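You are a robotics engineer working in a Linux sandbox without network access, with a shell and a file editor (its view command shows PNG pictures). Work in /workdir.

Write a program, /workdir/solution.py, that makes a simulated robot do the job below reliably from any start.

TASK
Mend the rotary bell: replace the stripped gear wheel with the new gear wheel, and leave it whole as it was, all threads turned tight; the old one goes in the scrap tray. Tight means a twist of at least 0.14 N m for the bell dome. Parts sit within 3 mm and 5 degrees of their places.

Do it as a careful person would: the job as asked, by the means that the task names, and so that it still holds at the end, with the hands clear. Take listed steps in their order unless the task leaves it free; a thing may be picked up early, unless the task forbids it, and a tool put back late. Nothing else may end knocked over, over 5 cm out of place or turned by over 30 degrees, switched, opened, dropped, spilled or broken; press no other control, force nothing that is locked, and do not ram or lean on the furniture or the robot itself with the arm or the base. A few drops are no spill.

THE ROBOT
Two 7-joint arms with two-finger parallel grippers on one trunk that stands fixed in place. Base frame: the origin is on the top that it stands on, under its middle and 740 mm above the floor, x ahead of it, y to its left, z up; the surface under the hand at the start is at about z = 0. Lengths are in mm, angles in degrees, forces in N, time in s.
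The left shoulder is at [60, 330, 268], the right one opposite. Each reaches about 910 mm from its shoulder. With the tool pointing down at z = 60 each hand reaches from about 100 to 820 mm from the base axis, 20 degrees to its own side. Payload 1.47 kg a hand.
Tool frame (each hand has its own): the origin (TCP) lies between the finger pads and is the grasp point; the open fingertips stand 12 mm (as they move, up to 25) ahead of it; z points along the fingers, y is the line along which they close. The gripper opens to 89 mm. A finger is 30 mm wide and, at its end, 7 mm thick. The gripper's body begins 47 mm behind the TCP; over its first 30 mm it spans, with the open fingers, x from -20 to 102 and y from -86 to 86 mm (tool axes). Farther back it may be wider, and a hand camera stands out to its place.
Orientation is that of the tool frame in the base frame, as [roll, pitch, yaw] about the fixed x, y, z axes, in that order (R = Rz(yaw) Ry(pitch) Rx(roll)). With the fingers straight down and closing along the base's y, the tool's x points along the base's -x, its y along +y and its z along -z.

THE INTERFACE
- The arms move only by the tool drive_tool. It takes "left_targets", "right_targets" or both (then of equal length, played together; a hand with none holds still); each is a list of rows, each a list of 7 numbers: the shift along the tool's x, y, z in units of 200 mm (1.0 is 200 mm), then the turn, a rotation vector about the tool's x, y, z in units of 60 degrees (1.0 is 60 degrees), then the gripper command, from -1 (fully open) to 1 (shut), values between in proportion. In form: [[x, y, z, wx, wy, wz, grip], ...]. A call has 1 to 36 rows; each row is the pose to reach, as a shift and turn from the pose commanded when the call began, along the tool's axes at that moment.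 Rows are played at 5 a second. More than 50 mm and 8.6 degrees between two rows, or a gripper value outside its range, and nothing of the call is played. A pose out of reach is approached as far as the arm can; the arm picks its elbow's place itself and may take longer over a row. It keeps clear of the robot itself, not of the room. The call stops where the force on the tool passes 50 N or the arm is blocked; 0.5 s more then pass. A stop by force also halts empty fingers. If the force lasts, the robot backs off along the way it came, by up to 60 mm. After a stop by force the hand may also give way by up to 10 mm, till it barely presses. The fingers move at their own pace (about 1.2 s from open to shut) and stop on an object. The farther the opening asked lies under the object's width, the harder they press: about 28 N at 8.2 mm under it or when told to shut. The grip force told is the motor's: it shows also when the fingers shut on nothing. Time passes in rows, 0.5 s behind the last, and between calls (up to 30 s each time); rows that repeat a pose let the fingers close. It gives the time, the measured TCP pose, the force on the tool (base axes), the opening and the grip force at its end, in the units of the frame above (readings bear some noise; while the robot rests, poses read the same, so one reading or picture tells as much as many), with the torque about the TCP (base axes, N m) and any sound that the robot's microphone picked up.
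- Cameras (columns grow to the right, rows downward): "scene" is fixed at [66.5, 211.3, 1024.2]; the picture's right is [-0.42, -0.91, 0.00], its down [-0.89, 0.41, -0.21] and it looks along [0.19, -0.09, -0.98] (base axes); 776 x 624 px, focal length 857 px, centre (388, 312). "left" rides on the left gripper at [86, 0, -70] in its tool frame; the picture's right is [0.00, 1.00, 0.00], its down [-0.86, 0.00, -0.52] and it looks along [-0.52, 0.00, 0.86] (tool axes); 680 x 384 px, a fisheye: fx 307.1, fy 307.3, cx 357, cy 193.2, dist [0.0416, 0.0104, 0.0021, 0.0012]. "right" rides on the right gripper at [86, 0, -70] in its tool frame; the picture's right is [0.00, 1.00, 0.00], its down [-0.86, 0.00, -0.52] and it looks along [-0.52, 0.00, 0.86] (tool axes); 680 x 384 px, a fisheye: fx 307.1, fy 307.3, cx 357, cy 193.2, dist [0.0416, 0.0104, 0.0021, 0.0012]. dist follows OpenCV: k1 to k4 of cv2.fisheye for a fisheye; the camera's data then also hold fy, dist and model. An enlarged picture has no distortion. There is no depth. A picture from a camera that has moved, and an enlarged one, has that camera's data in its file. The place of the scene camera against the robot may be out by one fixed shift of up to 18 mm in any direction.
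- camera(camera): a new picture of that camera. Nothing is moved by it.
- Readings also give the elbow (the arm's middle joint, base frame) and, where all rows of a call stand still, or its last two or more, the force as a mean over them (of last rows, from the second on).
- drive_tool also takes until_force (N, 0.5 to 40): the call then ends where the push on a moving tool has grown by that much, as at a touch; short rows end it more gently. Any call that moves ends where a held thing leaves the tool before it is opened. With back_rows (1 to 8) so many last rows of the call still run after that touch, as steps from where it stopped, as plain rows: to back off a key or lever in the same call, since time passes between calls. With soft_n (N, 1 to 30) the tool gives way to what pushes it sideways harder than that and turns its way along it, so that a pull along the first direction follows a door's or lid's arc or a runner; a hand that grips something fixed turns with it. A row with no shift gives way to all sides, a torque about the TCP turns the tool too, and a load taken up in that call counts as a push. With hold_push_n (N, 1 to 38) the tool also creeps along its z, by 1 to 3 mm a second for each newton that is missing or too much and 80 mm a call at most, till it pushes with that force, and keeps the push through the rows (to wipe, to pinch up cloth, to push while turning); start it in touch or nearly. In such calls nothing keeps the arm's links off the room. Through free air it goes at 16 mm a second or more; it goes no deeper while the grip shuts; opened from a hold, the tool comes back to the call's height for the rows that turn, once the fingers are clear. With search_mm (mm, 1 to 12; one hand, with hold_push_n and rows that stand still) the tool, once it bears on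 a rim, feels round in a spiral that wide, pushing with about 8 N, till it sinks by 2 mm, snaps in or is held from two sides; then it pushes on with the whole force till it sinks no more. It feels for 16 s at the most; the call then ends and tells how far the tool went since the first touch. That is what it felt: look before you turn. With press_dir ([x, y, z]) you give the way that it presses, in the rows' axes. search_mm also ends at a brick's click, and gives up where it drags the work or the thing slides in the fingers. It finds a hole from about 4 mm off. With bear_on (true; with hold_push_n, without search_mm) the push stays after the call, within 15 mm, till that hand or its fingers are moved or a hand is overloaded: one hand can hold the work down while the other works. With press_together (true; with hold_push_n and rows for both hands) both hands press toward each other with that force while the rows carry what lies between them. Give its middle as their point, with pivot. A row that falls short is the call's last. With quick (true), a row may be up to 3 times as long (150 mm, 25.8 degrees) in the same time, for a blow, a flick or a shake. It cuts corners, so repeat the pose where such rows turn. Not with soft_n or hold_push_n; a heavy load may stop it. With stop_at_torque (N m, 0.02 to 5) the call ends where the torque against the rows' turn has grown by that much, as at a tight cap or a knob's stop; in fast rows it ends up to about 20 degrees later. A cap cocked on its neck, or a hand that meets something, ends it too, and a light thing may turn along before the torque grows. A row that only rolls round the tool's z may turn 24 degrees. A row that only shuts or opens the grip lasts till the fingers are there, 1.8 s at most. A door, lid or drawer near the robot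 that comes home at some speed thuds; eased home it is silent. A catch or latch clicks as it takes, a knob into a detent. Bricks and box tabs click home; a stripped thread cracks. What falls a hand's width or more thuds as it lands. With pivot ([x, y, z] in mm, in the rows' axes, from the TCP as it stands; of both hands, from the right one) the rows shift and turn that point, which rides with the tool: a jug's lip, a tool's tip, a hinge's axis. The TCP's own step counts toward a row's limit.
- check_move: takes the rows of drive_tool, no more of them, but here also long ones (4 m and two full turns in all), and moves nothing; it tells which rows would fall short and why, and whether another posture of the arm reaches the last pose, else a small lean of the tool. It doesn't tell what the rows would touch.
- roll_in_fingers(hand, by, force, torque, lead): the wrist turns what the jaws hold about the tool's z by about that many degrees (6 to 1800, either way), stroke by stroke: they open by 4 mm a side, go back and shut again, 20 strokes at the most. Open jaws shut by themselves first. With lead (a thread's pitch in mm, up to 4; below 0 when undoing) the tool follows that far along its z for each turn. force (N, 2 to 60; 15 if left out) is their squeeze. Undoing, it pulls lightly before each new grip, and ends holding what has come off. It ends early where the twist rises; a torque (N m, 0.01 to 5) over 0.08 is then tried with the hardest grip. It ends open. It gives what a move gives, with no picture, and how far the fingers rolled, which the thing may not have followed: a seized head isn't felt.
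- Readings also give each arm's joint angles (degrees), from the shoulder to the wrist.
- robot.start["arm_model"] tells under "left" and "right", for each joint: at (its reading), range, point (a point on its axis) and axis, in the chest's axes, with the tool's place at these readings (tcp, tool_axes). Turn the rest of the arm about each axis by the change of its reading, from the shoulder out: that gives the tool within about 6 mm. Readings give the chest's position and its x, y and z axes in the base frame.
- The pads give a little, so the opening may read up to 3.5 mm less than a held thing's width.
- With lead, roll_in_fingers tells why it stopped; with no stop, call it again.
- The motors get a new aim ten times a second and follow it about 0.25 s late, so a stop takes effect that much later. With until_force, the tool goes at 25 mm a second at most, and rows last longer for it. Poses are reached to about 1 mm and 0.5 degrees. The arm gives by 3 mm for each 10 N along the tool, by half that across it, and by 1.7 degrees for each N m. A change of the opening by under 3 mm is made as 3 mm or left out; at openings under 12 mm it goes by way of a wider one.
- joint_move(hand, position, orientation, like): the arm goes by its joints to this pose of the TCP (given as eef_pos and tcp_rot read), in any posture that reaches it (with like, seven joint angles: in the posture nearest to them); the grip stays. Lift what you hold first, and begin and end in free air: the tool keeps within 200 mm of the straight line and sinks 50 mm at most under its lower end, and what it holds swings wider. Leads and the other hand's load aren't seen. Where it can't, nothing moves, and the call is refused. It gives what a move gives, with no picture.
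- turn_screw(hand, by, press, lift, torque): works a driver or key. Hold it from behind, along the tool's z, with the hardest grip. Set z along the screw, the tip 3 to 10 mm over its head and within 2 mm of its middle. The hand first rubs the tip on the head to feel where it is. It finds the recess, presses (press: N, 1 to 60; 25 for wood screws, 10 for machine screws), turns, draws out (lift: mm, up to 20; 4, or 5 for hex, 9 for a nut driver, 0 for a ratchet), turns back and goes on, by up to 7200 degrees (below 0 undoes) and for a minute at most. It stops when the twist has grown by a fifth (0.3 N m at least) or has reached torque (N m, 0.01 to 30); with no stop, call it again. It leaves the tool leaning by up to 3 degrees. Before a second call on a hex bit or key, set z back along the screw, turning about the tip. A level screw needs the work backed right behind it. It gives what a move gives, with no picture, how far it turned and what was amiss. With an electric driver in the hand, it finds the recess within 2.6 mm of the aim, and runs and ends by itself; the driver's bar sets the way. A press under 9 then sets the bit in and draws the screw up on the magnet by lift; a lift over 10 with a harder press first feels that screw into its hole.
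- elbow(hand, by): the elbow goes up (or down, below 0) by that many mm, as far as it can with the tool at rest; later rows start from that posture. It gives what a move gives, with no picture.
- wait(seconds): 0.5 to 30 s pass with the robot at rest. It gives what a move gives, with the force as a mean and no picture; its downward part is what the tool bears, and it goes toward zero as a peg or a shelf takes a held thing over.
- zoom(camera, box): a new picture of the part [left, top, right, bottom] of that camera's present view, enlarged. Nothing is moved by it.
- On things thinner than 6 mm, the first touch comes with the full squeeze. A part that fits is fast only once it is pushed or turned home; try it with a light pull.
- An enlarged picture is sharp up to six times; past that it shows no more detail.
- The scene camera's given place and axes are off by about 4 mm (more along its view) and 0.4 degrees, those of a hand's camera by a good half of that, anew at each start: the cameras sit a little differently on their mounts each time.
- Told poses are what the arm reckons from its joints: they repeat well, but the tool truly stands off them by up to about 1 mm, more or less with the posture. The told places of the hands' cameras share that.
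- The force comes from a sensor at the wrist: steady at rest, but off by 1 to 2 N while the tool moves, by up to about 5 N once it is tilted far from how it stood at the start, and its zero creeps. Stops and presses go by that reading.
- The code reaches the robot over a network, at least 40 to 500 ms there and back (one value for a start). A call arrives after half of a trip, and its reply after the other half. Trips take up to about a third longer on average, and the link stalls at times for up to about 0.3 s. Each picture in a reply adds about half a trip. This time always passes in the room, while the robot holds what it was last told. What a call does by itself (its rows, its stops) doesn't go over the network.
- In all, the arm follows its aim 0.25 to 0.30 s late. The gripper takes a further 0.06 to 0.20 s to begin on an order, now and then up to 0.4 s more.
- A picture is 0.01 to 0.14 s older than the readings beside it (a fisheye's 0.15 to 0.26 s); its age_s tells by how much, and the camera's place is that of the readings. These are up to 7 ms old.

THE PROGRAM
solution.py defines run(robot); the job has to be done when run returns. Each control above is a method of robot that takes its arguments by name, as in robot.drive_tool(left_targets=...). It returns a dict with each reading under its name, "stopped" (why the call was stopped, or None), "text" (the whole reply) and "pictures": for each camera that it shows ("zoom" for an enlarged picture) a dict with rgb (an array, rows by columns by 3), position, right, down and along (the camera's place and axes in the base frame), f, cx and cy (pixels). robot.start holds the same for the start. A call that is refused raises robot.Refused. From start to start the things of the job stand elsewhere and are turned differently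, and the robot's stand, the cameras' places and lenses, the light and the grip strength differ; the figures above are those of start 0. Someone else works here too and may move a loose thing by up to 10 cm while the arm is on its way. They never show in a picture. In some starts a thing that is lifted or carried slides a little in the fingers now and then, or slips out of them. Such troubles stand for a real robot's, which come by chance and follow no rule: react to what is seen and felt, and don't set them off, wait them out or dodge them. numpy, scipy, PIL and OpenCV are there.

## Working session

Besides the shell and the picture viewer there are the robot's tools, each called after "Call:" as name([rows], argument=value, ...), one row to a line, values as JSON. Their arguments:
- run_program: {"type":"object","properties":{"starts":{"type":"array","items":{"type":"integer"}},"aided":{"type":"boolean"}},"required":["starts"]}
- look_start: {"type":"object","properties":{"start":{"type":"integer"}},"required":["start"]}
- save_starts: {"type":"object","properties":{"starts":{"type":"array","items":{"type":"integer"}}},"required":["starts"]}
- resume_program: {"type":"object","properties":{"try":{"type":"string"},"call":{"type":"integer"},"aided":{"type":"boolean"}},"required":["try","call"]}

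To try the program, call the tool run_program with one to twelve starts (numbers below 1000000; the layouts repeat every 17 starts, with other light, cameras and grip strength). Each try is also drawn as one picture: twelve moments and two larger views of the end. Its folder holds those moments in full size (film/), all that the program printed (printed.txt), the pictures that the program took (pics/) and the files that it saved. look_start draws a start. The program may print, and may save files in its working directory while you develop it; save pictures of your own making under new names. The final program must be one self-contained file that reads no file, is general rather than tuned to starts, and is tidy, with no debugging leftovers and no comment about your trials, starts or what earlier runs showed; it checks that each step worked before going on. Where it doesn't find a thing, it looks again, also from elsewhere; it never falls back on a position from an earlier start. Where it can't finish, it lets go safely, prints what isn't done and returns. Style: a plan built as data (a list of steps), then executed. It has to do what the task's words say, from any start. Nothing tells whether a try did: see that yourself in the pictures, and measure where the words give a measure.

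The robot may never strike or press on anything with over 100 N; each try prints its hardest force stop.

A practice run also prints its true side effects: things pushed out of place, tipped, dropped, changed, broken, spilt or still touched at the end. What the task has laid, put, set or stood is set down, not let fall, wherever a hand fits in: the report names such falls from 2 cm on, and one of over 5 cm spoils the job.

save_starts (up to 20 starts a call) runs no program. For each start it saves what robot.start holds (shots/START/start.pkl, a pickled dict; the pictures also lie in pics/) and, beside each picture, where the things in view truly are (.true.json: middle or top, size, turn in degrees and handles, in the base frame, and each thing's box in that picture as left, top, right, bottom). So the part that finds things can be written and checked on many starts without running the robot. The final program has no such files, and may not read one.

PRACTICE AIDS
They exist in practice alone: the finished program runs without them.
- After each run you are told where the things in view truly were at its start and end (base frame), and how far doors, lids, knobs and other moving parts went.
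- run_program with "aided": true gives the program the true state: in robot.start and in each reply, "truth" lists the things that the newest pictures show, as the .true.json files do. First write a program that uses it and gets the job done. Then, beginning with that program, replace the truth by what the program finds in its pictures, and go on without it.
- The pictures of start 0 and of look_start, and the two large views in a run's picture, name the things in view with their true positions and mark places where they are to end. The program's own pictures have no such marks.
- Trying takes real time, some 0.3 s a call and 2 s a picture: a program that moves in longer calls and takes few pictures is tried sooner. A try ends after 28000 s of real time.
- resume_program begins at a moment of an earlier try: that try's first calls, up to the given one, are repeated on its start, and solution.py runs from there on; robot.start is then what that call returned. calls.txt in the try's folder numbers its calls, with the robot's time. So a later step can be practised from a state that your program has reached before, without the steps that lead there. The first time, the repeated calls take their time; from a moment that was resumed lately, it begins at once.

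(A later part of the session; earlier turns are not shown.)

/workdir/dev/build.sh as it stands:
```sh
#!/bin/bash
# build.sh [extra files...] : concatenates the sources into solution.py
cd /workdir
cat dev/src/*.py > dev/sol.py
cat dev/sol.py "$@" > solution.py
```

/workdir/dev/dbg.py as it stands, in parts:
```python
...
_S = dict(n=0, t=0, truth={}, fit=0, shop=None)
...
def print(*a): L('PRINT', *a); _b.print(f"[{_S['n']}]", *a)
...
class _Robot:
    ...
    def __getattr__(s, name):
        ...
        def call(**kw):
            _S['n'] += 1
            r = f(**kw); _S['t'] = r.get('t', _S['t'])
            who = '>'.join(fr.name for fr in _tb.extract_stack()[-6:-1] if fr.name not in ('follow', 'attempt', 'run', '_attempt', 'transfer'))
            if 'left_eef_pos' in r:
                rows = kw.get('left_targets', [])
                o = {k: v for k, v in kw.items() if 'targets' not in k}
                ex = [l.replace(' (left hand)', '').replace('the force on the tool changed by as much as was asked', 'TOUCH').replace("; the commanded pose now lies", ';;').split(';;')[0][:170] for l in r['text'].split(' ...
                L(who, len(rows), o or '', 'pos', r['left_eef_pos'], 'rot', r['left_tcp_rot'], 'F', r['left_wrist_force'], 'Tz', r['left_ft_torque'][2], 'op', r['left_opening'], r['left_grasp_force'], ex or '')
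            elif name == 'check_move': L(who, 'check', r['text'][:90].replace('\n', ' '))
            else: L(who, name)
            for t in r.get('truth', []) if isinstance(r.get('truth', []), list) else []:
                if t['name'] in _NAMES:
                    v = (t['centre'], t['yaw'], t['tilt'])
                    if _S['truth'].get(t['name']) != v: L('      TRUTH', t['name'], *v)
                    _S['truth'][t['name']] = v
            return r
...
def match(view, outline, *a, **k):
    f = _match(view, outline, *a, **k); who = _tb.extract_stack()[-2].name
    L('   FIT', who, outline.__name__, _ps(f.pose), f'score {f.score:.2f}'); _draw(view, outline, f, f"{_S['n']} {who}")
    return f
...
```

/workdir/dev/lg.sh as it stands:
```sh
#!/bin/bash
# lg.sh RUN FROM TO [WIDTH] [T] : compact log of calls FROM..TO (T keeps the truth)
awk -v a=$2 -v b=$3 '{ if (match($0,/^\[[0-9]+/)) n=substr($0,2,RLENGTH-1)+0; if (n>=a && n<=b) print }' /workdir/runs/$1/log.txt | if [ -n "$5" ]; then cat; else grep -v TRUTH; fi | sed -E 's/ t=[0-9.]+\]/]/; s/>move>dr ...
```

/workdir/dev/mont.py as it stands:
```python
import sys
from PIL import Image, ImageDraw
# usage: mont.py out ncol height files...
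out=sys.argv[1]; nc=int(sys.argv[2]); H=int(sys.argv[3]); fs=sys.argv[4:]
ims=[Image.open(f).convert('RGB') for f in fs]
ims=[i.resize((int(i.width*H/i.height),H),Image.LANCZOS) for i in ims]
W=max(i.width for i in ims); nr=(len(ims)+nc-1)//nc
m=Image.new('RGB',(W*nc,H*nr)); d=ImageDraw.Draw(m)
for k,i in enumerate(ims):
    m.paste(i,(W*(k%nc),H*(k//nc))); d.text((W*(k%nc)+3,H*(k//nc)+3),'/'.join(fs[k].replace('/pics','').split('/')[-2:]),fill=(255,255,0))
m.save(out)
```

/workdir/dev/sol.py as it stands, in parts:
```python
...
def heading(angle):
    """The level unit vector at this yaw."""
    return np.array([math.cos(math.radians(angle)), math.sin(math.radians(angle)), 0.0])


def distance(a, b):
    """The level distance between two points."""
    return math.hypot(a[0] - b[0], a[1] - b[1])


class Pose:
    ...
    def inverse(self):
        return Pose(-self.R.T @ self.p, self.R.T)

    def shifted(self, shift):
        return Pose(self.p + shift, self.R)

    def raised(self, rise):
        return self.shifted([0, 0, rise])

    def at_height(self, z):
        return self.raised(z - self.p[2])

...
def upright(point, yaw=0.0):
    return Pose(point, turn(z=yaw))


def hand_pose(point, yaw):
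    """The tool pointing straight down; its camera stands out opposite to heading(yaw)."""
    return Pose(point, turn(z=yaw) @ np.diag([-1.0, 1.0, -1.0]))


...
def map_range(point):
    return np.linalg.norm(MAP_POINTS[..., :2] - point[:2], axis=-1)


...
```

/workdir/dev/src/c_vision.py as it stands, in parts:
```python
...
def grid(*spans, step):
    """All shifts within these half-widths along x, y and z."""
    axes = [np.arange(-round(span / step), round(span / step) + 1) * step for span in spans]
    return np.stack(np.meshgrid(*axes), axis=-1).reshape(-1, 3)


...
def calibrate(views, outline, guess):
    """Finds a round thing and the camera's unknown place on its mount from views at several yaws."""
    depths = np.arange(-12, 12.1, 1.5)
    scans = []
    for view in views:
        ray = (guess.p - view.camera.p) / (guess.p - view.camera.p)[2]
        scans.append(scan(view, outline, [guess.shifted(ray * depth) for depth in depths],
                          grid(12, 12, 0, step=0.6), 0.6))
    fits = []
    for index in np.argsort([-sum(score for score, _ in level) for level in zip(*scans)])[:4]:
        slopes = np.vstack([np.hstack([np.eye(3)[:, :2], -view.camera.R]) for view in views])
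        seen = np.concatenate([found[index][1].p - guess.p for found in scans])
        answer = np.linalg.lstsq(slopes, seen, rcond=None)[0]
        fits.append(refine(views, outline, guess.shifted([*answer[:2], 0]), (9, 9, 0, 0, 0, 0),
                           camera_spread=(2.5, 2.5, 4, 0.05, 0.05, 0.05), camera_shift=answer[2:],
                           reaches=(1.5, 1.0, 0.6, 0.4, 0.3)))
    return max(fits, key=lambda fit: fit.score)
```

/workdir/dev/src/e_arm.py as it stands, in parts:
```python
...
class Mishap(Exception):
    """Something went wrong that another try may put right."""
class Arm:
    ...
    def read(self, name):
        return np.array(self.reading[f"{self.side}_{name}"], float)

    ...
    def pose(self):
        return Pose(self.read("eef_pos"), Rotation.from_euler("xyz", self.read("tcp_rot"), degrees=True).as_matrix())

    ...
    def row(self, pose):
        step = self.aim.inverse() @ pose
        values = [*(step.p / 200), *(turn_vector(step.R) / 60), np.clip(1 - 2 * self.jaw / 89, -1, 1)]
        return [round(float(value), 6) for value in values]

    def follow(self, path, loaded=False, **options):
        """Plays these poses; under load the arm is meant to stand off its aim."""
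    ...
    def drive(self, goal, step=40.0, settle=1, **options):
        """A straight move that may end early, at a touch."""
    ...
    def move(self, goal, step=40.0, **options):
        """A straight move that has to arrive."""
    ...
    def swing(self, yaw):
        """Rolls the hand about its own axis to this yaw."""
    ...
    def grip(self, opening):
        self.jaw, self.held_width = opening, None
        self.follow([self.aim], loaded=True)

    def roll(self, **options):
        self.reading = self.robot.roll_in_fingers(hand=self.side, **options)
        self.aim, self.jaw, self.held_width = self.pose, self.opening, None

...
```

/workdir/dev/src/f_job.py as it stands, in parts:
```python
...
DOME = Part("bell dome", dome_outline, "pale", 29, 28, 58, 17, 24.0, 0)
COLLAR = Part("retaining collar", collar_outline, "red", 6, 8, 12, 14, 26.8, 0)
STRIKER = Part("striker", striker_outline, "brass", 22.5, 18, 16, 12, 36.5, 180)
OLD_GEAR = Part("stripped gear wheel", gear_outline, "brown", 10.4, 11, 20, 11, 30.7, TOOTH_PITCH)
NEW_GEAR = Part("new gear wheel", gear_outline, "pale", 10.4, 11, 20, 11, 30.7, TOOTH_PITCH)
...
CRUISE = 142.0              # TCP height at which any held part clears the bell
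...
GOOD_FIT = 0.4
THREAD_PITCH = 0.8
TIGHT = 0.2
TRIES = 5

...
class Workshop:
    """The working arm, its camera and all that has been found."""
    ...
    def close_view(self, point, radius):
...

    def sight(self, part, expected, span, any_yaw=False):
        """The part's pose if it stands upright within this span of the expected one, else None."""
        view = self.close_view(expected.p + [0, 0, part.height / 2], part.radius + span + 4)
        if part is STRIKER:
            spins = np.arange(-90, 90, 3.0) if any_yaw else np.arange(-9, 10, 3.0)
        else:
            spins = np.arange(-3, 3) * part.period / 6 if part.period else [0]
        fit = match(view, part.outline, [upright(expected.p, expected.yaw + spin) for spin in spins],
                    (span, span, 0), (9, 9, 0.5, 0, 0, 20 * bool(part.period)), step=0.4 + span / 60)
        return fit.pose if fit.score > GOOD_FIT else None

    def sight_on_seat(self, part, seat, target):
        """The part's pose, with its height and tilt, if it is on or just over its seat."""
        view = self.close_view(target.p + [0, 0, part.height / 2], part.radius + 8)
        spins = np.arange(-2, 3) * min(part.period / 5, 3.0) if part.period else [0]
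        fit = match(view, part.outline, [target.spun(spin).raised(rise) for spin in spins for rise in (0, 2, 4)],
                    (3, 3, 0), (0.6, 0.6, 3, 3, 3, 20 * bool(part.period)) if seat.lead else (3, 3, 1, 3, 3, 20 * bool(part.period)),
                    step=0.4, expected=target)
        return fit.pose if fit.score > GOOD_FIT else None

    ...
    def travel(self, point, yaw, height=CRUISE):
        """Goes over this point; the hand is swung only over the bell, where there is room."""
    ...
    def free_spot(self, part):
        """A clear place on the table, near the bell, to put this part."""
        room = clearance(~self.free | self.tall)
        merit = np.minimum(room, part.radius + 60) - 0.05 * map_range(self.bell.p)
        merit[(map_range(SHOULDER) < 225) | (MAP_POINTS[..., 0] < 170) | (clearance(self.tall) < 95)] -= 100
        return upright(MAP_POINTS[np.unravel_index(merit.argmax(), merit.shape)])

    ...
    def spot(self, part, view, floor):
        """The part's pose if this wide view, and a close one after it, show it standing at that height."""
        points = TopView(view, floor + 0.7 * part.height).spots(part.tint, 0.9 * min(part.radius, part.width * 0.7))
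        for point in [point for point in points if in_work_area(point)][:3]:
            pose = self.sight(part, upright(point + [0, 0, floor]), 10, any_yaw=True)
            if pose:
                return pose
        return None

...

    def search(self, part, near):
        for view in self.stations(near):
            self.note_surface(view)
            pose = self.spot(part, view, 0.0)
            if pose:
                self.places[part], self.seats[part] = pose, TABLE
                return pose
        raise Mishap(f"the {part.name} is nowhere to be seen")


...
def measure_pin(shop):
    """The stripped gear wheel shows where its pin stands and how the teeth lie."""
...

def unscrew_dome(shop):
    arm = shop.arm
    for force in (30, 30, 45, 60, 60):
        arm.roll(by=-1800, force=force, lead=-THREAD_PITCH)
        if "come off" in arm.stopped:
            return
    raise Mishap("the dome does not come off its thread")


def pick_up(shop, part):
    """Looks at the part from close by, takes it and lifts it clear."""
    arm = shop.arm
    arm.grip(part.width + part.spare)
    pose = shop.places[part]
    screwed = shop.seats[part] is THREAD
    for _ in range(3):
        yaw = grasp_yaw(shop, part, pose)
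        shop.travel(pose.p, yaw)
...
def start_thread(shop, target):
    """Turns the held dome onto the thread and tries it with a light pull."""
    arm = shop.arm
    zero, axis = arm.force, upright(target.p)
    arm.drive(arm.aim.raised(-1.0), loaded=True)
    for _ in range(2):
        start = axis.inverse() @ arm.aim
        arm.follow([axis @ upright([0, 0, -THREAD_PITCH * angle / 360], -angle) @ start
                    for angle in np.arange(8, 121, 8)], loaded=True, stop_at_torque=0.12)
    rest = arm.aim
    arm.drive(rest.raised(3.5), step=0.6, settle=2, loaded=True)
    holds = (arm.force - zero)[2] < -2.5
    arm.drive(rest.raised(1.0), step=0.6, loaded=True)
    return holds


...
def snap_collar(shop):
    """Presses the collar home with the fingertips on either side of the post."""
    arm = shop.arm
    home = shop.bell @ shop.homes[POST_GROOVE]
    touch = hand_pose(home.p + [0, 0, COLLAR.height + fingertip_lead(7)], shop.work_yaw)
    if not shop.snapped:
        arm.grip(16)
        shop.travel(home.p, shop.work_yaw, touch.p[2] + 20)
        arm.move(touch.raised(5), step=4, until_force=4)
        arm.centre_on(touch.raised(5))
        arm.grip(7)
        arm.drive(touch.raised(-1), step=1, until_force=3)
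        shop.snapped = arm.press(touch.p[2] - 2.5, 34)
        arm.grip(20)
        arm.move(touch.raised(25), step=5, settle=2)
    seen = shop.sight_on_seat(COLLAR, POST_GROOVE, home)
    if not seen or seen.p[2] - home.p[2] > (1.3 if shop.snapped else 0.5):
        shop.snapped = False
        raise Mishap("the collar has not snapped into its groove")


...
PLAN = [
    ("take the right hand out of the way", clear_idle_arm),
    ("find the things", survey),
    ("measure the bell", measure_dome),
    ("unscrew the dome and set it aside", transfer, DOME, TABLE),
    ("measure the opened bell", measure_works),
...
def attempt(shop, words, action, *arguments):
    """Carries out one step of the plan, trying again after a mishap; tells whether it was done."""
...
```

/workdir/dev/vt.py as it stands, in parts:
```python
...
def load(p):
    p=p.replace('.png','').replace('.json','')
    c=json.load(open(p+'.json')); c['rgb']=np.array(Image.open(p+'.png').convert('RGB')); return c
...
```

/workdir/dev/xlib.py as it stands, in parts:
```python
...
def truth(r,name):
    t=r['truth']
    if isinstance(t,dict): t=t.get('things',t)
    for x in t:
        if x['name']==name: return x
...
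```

```bash
cd /workdir; dev/lg.sh 023_start13 3 48 150 | grep -v ">mv"; grep STATE runs/023_start13/log.txt | tail -1;  dev/lg.sh 023_start11 52 72 150 T; ls runs/023_start13/pics | head -20
```

```text
[3] ===== find the things
[6] survey>stations>travel>swing 5 pos [320.2, 329.8, 319.4] yaw -89.7 F [0.4, 0.1, 0.0] Tz 0.0 op 88.8 0.1 
[8] survey>stations>wide_view camera
[9] FIT sight dome [498.73 256.23 59.92] yaw 0.0 tilt 0.0 score 0.15
[11] survey>stations>wide_view camera
[12] FIT sight dome [311.51 71.6 60.07] yaw 0.0 tilt 0.0 score 0.29
[13] FIT sight dome [489.67 132.08 60.15] yaw 0.0 tilt 0.0 score 0.21
[14] FIT sight dome [497.95 36.42 60.13] yaw 0.0 tilt 0.0 score 0.14
[15] FIT sight gear [168.76 39.94 -0.77] yaw -6.7 tilt 0.0 score 0.81
[17] survey>stations>wide_view camera
[18] FIT sight dome [ 498.33 -115.33 60.04] yaw 0.0 tilt 0.0 score 0.14
[19] FIT sight dome [496.14 12.89 59.94] yaw 0.0 tilt 0.0 score 0.17
[20] FIT sight dome [311.73 60.33 59.92] yaw 0.0 tilt 0.0 score 0.20
[22] survey>stations>wide_view camera
[23] FIT sight dome [ 128.01 -325.6 59.96] yaw 0.0 tilt 0.0 score 0.07
[24] FIT sight dome [ 497.65 -134.51 59.89] yaw 0.0 tilt 0.0 score 0.14
[25] FIT sight dome [ 474.08 -219.67 59.89] yaw 0.0 tilt 0.0 score 0.14
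[27] survey>stations>wide_view camera
[28] FIT sight dome [ 434.64 -263.11 60.16] yaw 0.0 tilt 0.0 score 0.12
[29] FIT sight dome [ 473.49 -126.5 60.03] yaw 0.0 tilt 0.0 score 0.15
[31] survey>stations>wide_view camera
[32] FIT sight dome [311.69 67.3 59.58] yaw 0.0 tilt 0.0 score 0.30
[33] FIT sight dome [474.76 112.96 59.73] yaw 0.0 tilt 0.0 score 0.19
[34] FIT sight dome [466.82 -51.37 60.11] yaw 0.0 tilt 0.0 score 0.10
[36] survey>stations>wide_view camera
[37] FIT sight dome [495.98 148.56 59.99] yaw 0.0 tilt 0.0 score 0.16
[38] FIT sight dome [506.33 241.54 59.98] yaw 0.0 tilt 0.0 score 0.13
[40] survey>stations>wide_view camera
[41] FIT sight dome [314.69 68.6 59.74] yaw 0.0 tilt 0.0 score 0.32
[42] FIT sight dome [491.44 115.65 60.05] yaw 0.0 tilt 0.0 score 0.13
[43] FIT sight dome [504.89 -74.59 59.92] yaw 0.0 tilt 0.0 score 0.10
[45] survey>stations>wide_view camera
[46] FIT sight dome [ 465.94 -220.73 60.3 ] yaw 0.0 tilt 0.0 score 0.15
[47] FIT sight dome [ 501.01 -128.67 59.94] yaw 0.0 tilt 0.0 score 0.16
[48] FIT sight dome [503.61 -67.2 60.03] yaw 0.0 tilt 0.0 score 0.10
[48] PRINT find the things: the bell, the board, the tray and the new gear wheel are not all in sight
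[218 t=224.0]    STATE cal [0. 0. 0.] [0. 0. 0.] bell None board [380. 236.   0.] yaw -90.0 tilt 0.0 tray [360. -70.   0.] yaw -34.4 tilt 0.0
[52] pick_up>grip 1 pos [317.4, -30.1, 98.2] yaw 98.8 F [0.8, 0.5, 0.1] Tz 0.0 op 58.0 27.0 
[53] pick_up>mv 6 pos [317.2, -30.9, 111.9] yaw 98.8 F [0.8, 0.7, -0.1] Tz 0.0 op 58.0 26.8 
[53] TRUTH bell dome [317.0, -30.0, 95.0] 119.0 1
[54] find_seat>travel>mv 3 pos [317.4, -30.7, 142.0] yaw 98.8 F [0.6, 0.5, 0.1] Tz 0.0 op 58.0 27.0 
[54] TRUTH bell dome [318.0, -30.0, 125.0] 119.0 1
[55] find_seat>travel>swing 9 pos [317.6, -30.7, 142.1] yaw -70.8 F [0.7, 0.4, 0.0] Tz 0.0 op 58.0 26.8 
[55] TRUTH bell dome [318.0, -31.0, 125.0] -51.0 1
[56] find_seat>travel>swing 1 pos [317.7, -30.4, 141.8] yaw -90.1 F [0.9, 0.4, 0.0] Tz 0.0 op 58.0 27.2 
[56] TRUTH bell dome [318.0, -31.0, 125.0] -70.0 1
[57] find_seat>travel>mv 5 pos [204.1, -49.5, 141.5] yaw -90.1 F [0.6, 0.4, 0.2] Tz 0.0 op 58.0 27.0 
[57] TRUTH bell dome [204.0, -50.0, 124.0] -70.0 1
[58] FIT sight_in_hand dome [203.26 -51.1 113.09] yaw 0.0 tilt 2.5 score 0.27
[58] FIT sight_in_hand dome [203.36 -50.32 110.52] yaw 0.0 tilt 0.2 score 0.62
[58] GRASP bell dome [ 0. 0. 24.5] -> [ 0.97 0.04 30.94] lean [-0. -0.] turn [ 0. -0. 0.]
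[59] lower>mv 10 {uf 6} pos [204.2, -49.2, 44.3] yaw -90.1 F [0.9, 0.4, 0.1] Tz 0.0 op 58.0 27.1 
[59] TRUTH bell dome [204.0, -50.0, 27.0] -70.0 1
[60] lower>drive 14 {uf 3} pos [204.0, -49.2, 31.7] yaw -90.1 F [1.0, 0.6, 1.2] Tz 0.0 op 58.0 26.9 ['stopped in row 13: TOUCH']
[60] TRUTH bell dome [204.0, -50.0, 14.0] -70.0 0
[61] grip 1 pos [203.9, -49.2, 31.7] yaw -90.1 F [0.7, 0.9, 0.7] Tz 0.0 op 74.8 0.1 
[61] TRUTH bell dome [209.0, -50.0, 14.0] -70.0 0
[62] mv 4 pos [204.0, -49.0, 44.0] yaw -90.0 F [0.7, 0.8, 0.4] Tz 0.0 op 74.8 0.1 
[63] mv 5 pos [203.9, -50.1, 82.4] yaw -90.1 F [0.9, 0.7, 0.6] Tz 0.01 op 74.8 0.1 
[64] FIT sight_on_seat dome [208.01 -51.13 3.17] yaw -0.0 tilt 3.0 score 0.31
[64] PRINT unscrew the dome and set it aside: the bell dome is not seen on the table
[65] pick_up>grip 1 pos [203.9, -50.1, 82.3] yaw -90.1 F [1.0, 0.7, 0.6] Tz 0.0 op 74.8 0.0 
[66] pick_up>grasp_yaw>best_yaw>reaches check every row is in reach
[67] pick_up>travel>mv 4 pos [203.5, -50.3, 142.6] yaw -90.1 F [0.8, 0.7, 0.8] Tz 0.0 op 74.8 0.0 
[68] pick_up>travel>mv 4 pos [317.8, -29.5, 142.2] yaw -90.1 F [0.5, 0.5, 0.7] Tz 0.0 op 74.8 0.0 
[69] pick_up>travel>swing 3 pos [316.8, -29.1, 142.2] yaw -135.3 F [0.9, 0.6, 0.6] Tz 0.01 op 74.8 0.0 
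[70] pick_up>travel>mv 5 pos [204.0, -50.4, 142.0] yaw -135.0 F [0.9, 0.6, 0.7] Tz 0.0 op 74.8 0.1 
[71] FIT sight dome [209.1 -49.35 -0.27] yaw -0.1 tilt 0.0 score 0.71
[72] pick_up>mv 5 pos [208.8, -49.5, 83.1] yaw -135.0 F [0.9, 0.5, 0.6] Tz 0.0 op 74.8 0.0 
000_left.json
000_left.png
000_right.json
000_right.png
000_scene.json
000_scene.png
001_left.json
001_left.png
009_left.json
009_left.png
011_zoom.json
011_zoom.png
013_left.json
013_left.png
014_zoom.json
014_zoom.png
015_zoom.json
015_zoom.png
017_zoom.json
017_zoom.png
```

```bash
cd /workdir; python dev/mont.py /tmp/m.png 3 384 runs/023_start13/pics/013_left.png runs/023_start13/fit_012_*.jpg runs/023_start13/fit_020_*.jpg runs/023_start13/fit_032_*.jpg runs/023_start13/fit_041_*.jpg  runs/023_start13/pics/000_scene.png
```

```text
(no output)
```

View /tmp/m.png

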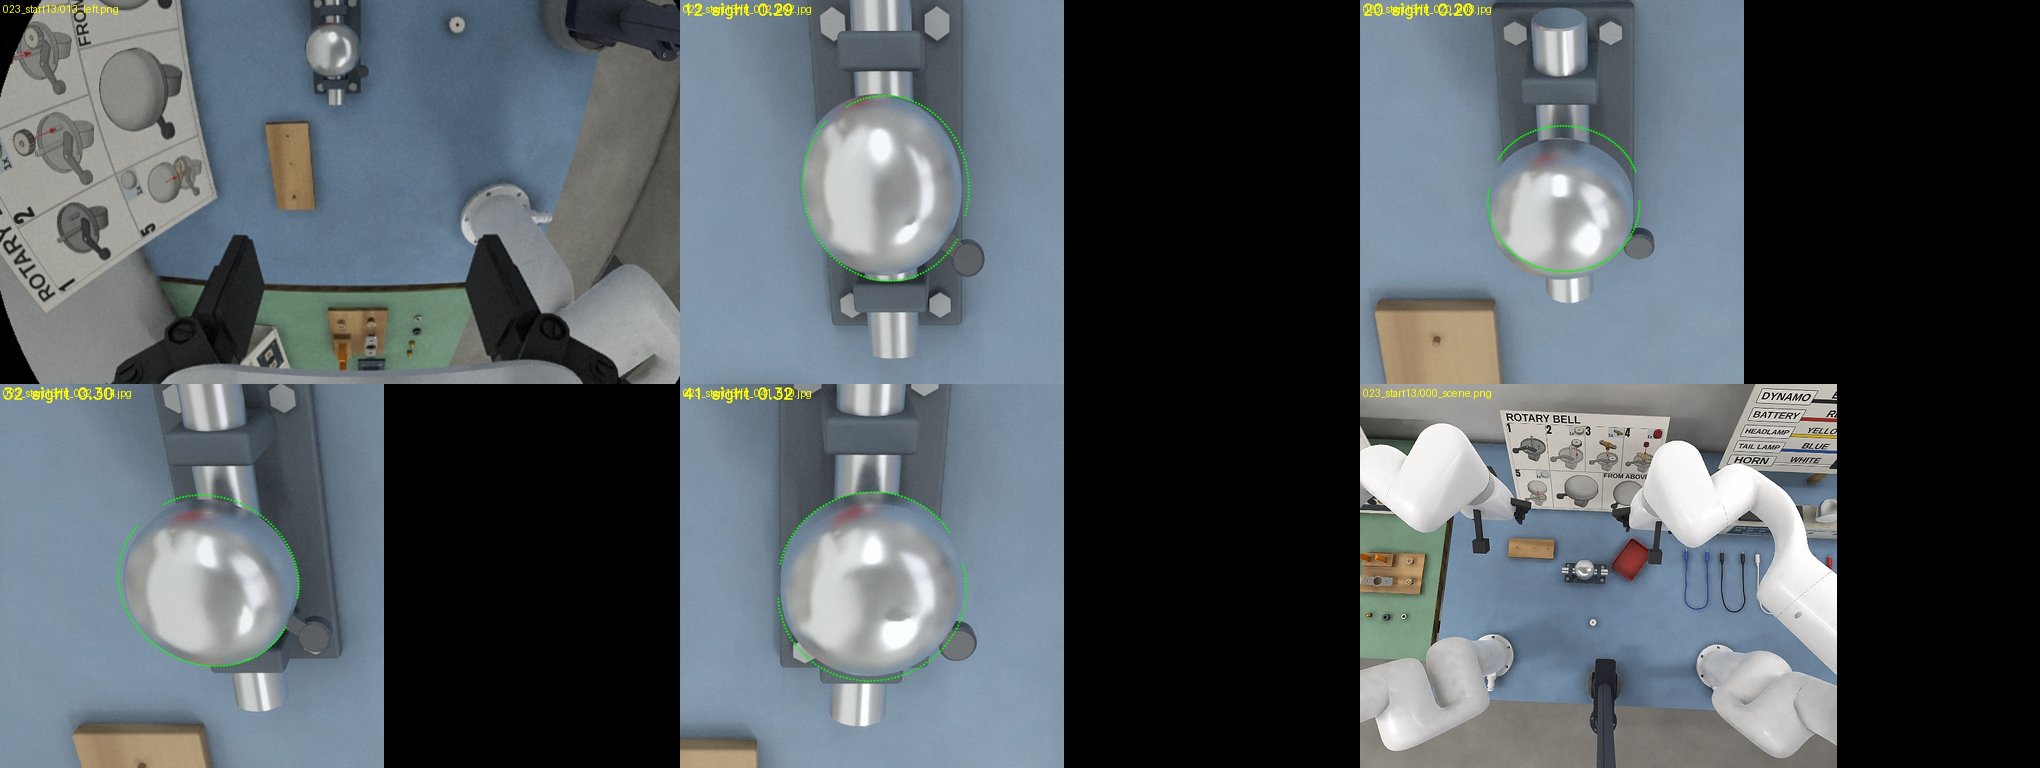

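```bash
cd /workdir; ls runs/019_start17 | head; python - <<'EOF'
import json,glob
t=json.load(open('runs/019_start17/truth.json'))
print(type(t), len(t))
seen={}
def walk(o):
    if isinstance(o,dict):
        if 'name' in o and 'centre' in o: seen[o['name']]=o
        else:
            for v in o.values(): walk(v)
    elif isinstance(o,list):
        for v in o: walk(v)
walk(t)
for k,v in seen.items():
    if any(w in k for w in ('gear','collar','striker','dome','tray','board')): print(v)
EOF
python dev/mont.py /tmp/m.png 4 420 runs/020_start1/fit_085_*.jpg runs/020_start1/fit_118_*.jpg runs/020_start1/fit_127_*.jpg runs/020_start1/fit_132_*.jpg runs/020_start1/fit_165_*.jpg runs/020_start1/fit_176_*.jpg runs/020_start1/fit_065_*.jpg runs/020_start1/fit_284_*.jpg
```

```text
calls.txt
film
film.png
log.txt
pics
printed.txt
solution.py
truth.json
<class 'dict'> 13
{'name': 'new gear wheel', 'centre': [189.0, 12.0, 6.0], 'size': [20.0, 20.0, 11.0], 'yaw': -35.0, 'tilt': 0, 'foot_top_z': [0.0, 11.0]}
{'name': 'bell dome', 'centre': [318.0, 120.0, 74.0], 'size': [58.0, 58.0, 28.0], 'yaw': -90.0, 'tilt': 0, 'foot_top_z': [60.0, 88.0]}
{'name': 'bell parts board', 'centre': [388.0, 290.0, 10.0], 'size': [140.0, 60.0, 20.0], 'yaw': -90.0, 'tilt': 0, 'foot_top_z': [0.0, 20.0]}
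{'name': 'scrap tray', 'centre': [278.0, -78.0, 13.0], 'size': [110.0, 80.0, 26.0], 'yaw': 83.0, 'tilt': 0, 'foot_top_z': [0.0, 26.0]}
```

View /tmp/m.png

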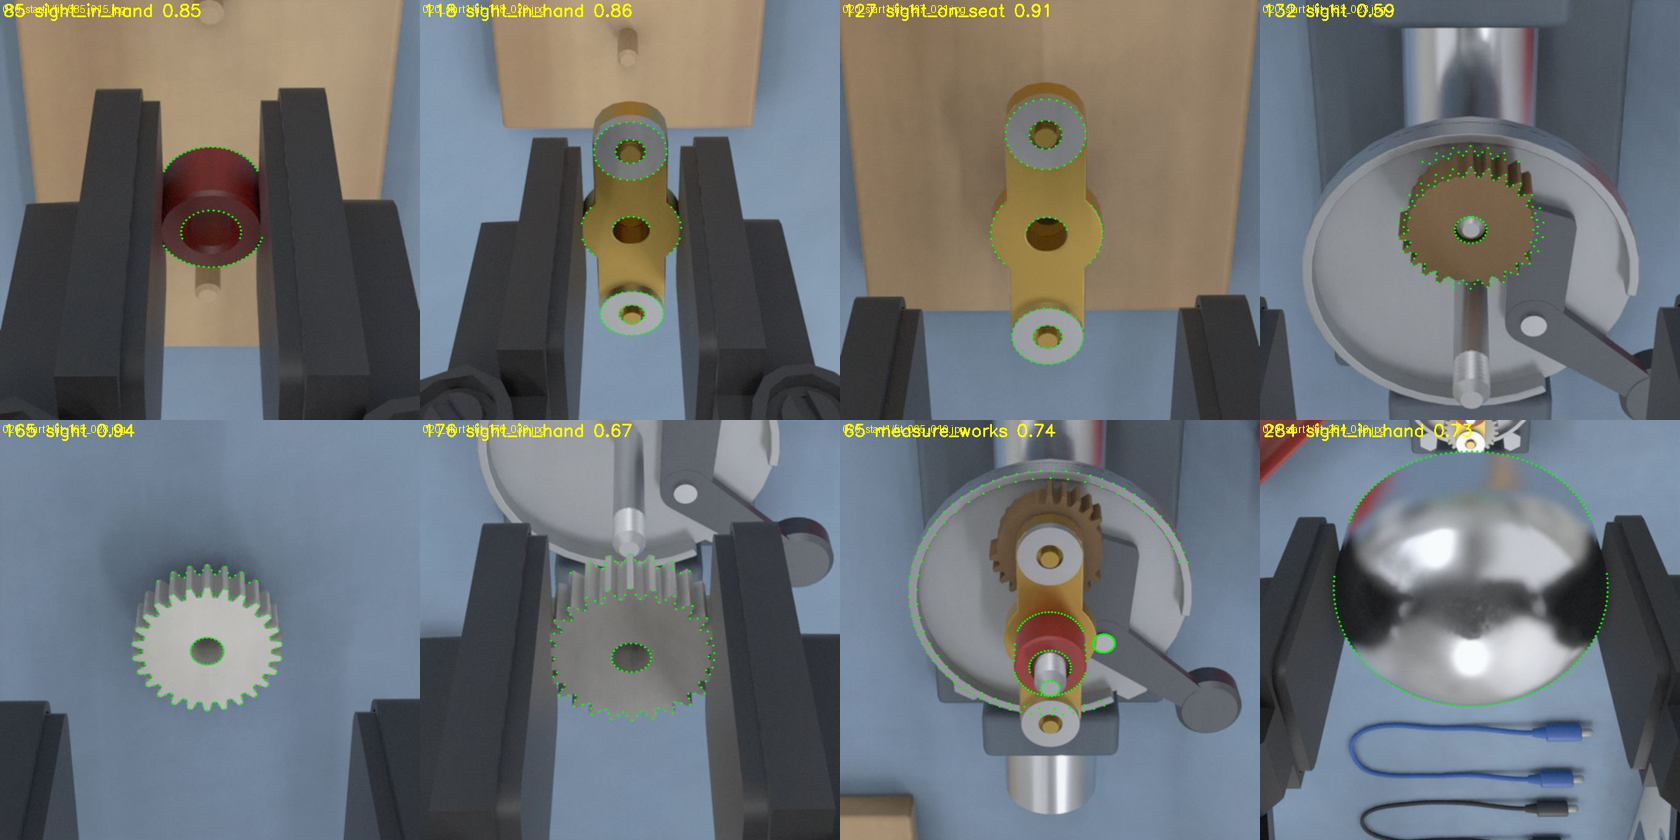

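```bash
cd /workdir; python - <<'EOF'
p='dev/src/e_arm.py'; s=open(p).read()
s=s.replace('''    def roll(self''','''    def screw(self, centre, angle, lead, step, rise=0.0, **options):
        """Turns about the upright through this point, following a thread's lead, offset upward by rise."""
        axis = upright(centre)
        start = axis.inverse() @ self.aim
        turns = np.linspace(0, angle, math.ceil(abs(angle) / step) + 1)
        self.follow([axis @ upright([0, 0, rise + lead * part / 360], part) @ start for part in [*turns, angle]],
                    loaded=True, **options)

    def roll(self''')
s=s.replace('''        self.follow([self.aim], loaded=True)

    def screw''','''        self.follow([self.aim], loaded=True)
        if self.read("grasp_force") < 5:
            self.jaw = self.opening

    def screw''')
open(p,'w').write(s)
p='dev/src/f_job.py'; s=open(p).read()
old=s[s.index("def unscrew_dome"):s.index("def pick_up")]
s=s.replace(old,'''def unscrew_dome(shop, grasp):
    """Undoes the dome under a light pull, so that it rises as soon as its thread ends."""
    arm = shop.arm
    for _ in range(8):
        arm.swing(STROKE_START)
        arm.move(hand_pose(grasp, STROKE_START), step=3)
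        zero = arm.force
        arm.grip(DOME.width - 10)
        arm.screw(grasp, STROKE, THREAD_PITCH, 15, rise=2.2)
        grasp = grasp + [0, 0, THREAD_PITCH * STROKE / 360]
        if (arm.force - zero)[2] > -1.8:
            arm.drive(arm.aim.raised(6), step=1.5, until_force=4)
            if arm.pose.p[2] > grasp[2] + 6:
                return
        arm.drive(hand_pose(arm.pose.p, arm.yaw), step=3, loaded=True)
        arm.grip(DOME.width + DOME.spare)
    raise Mishap("the dome does not come off its thread")


''')
s=s.replace("        unscrew_dome(shop)\n","        unscrew_dome(shop, grasp.p)\n")
s=s.replace("THREAD_PITCH = 0.8\n","THREAD_PITCH = 0.8\nSTROKE_START, STROKE = 20.0, 240.0\n")
old=s[s.index("    zero, axis = arm.force, upright(target.p)"):s.index("    rest = arm.aim")]
s=s.replace(old,'''    zero = arm.force
    arm.screw(target.p, -STROKE, THREAD_PITCH, 8, rise=-1.0, stop_at_torque=0.12)
''')
old=s[s.index("    def sight(self"):s.index("    def sight_on_seat")]
s=s.replace(old,'''    def sight(self, part, expected, span, any_yaw=False, depth=0):
        """The part's pose if it stands upright within this span and depth of the expected one, else None."""
        view = self.close_view(expected.p + [0, 0, part.height / 2], part.radius + span + 4)
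        if part is STRIKER:
            spins = np.arange(-90, 90, 3.0) if any_yaw else np.arange(-9, 10, 3.0)
        else:
            spins = np.arange(-3, 3) * part.period / 6 if part.period else [0]
        ray = (expected.p - view.camera.p) / (expected.p - view.camera.p)[2]
        poses = [upright(expected.p + rise * ray, expected.yaw + spin)
                 for spin in spins for rise in np.arange(-depth, depth + 1, 3)]
        fit = match(view, part.outline, poses, (span, span, 0), (9, 9, 0.5 + depth, 0, 0, 20 * bool(part.period)),
                    step=0.4 + span / 60)
        if fit.score < GOOD_FIT:
            return None
        return fit.pose.shifted(ray * (expected.p - fit.pose.p)[2]) if depth else fit.pose

''')
s=s.replace("pose = self.sight(part, upright(point + [0, 0, floor]), 10, any_yaw=True)","pose = self.sight(part, upright(point + [0, 0, floor]), 12, any_yaw=True, depth=18 * (part is DOME))")
s=s.replace("arm.grip(7)","arm.grip(7.3)")
open(p,'w').write(s)
p='dev/src/c_vision.py'; s=open(p).read()
s=s.replace("depths = np.arange(-12, 12.1, 1.5)","depths = np.arange(-18, 18.1, 1.5)").replace("grid(12, 12, 0, step=0.6), 0.6))","grid(16, 16, 0, step=0.6), 0.6))")
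open(p,'w').write(s)
p='dev/dbg.py'; s=open(p).read()
s=s.replace("if fr.name not in ('follow', 'attempt', 'run', '_attempt', 'transfer'))","if fr.name not in ('follow', 'attempt', 'run', '_attempt', 'transfer', '<module>', '_run', '_run_code'))")
s=s.replace("o = {k: v for k, v in kw.items() if 'targets' not in k}","o = {k: v for k, v in kw.items() if 'targets' not in k and k != 'hand'}")
s=s.replace("'chest', 't:',","'chest', 't:', 'stops so far',")
open(p,'w').write(s)
EOF
cat > dev/x_drop.py <<'EOF'

import pickle
def side_views(shop, part):
    """right camera looks at the held part from below / the side"""
    arm = shop.arm
    for lean in (0, 30, 60, -30):
        pass
def look_around(shop, tag):
    arm = shop.arm
    arm.grip(50)
    shop.travel(arm.aim.p, 90, 230)
    r = shop.robot.camera(camera='left')
    T = {t['name']: t for t in r.get('truth', [])}
    return T
TN = {DOME: 'bell dome', COLLAR: 'retaining collar', STRIKER: 'bell striker', OLD_GEAR: 'stripped gear wheel', NEW_GEAR: 'new gear wheel'}
def drop(shop, part, start, goal, rng):
    arm = shop.arm
    arm.move(hand_pose(start, 90))
    n = max(2, math.ceil(np.linalg.norm(np.subtract(goal, start)) / 30))
    path = [hand_pose(np.array(start) + (np.array(goal) - start) * k / n, 90) for k in range(1, n + 1)]
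    rows = [arm.row(p) for p in path]
    for r in rows[rng.integers(0, n - 1):]: r[6] = 1 - 2 * (part.width + 14) / 89
    arm.reading = shop.robot.drive_tool(left_targets=rows + [rows[-1]] * 5); arm.aim = arm.pose; arm.jaw = arm.opening; arm.held_width = None; shop.held = None
    T = look_around(shop, part.name)
    t = T.get(TN[part])
    if not t:
        for y in (-150, 50, 250):
            shop.travel((300, y), 90, 320); T = {t['name']: t for t in shop.robot.camera(camera='left')['truth']}; t = t or T.get(TN[part])
    print('DROP', part.name, np.round(start), '->', np.round(goal), t and (t['centre'], t['yaw'], t['tilt'], t['foot_top_z']))
    if t:
        c = np.array(t['centre'])
        for yaw in (90, 180):
            shop.travel(c, yaw, CRUISE); arm.move(hand_pose([*c[:2], max(c[2] + 70, 125 if distance(c, shop.bell.p) < 130 else 0)], yaw), settle=2)
            v = shop.close_view(c, part.radius + 14)
            pickle.dump(dict(truth=t, correction=(shop.correction.p, shop.correction.R), bell=(shop.bell.p, shop.bell.R), n=_S['n'], opening=arm.opening), open(f'drop_{_S["n"]:03d}.pkl', 'wb'))
    return t
def _run(robot):
    shop = Workshop(robot)
    for step in PLAN[:5]:
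        if not attempt(shop, *step): return
    rng = np.random.default_rng(int(abs(robot.start['left_eef_pos'][0]) * 10))
    b = shop.bell.p
    def one(part):
        pick_up(shop, part)
        shop.arm.move(shop.arm.aim.at_height(CRUISE), step=20)
        if rng.random() < 0.5:
            a = rng.uniform(0, 360); s = b + [0, 0, CRUISE] + heading(a) * 8; g = s + heading(a) * 60
        else:
            f = shop.free_spot(part).p; h = rng.uniform(75, 142); a = rng.uniform(0, 360)
            shop.travel(f, 90); s = f + [0, 0, h] - heading(a) * 30; g = s + heading(a) * rng.choice([2, 60])
        t = drop(shop, part, s, g, rng)
        if t: shop.free[map_range(np.array(t['centre'])) < part.radius + 5] = False
    for part in (COLLAR, STRIKER, OLD_GEAR, NEW_GEAR, DOME):
        try:
            if part is OLD_GEAR: measure_pin(shop)
            one(part)
        except Mishap as m: print('x', part.name, m)
EOF
sed -i 's/    def search(self, part, near):/    def search(self, part, near):/' dev/src/f_job.py
cat >> dev/x_drop.py <<'EOF'
def _nosearch(self, part, near): raise Mishap('no search')
Workshop.search = _nosearch
EOF
dev/build.sh dev/dbg.py dev/x_drop.py; python -c "import solution"; rm -f log.txt
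```

```text
(no output)
```

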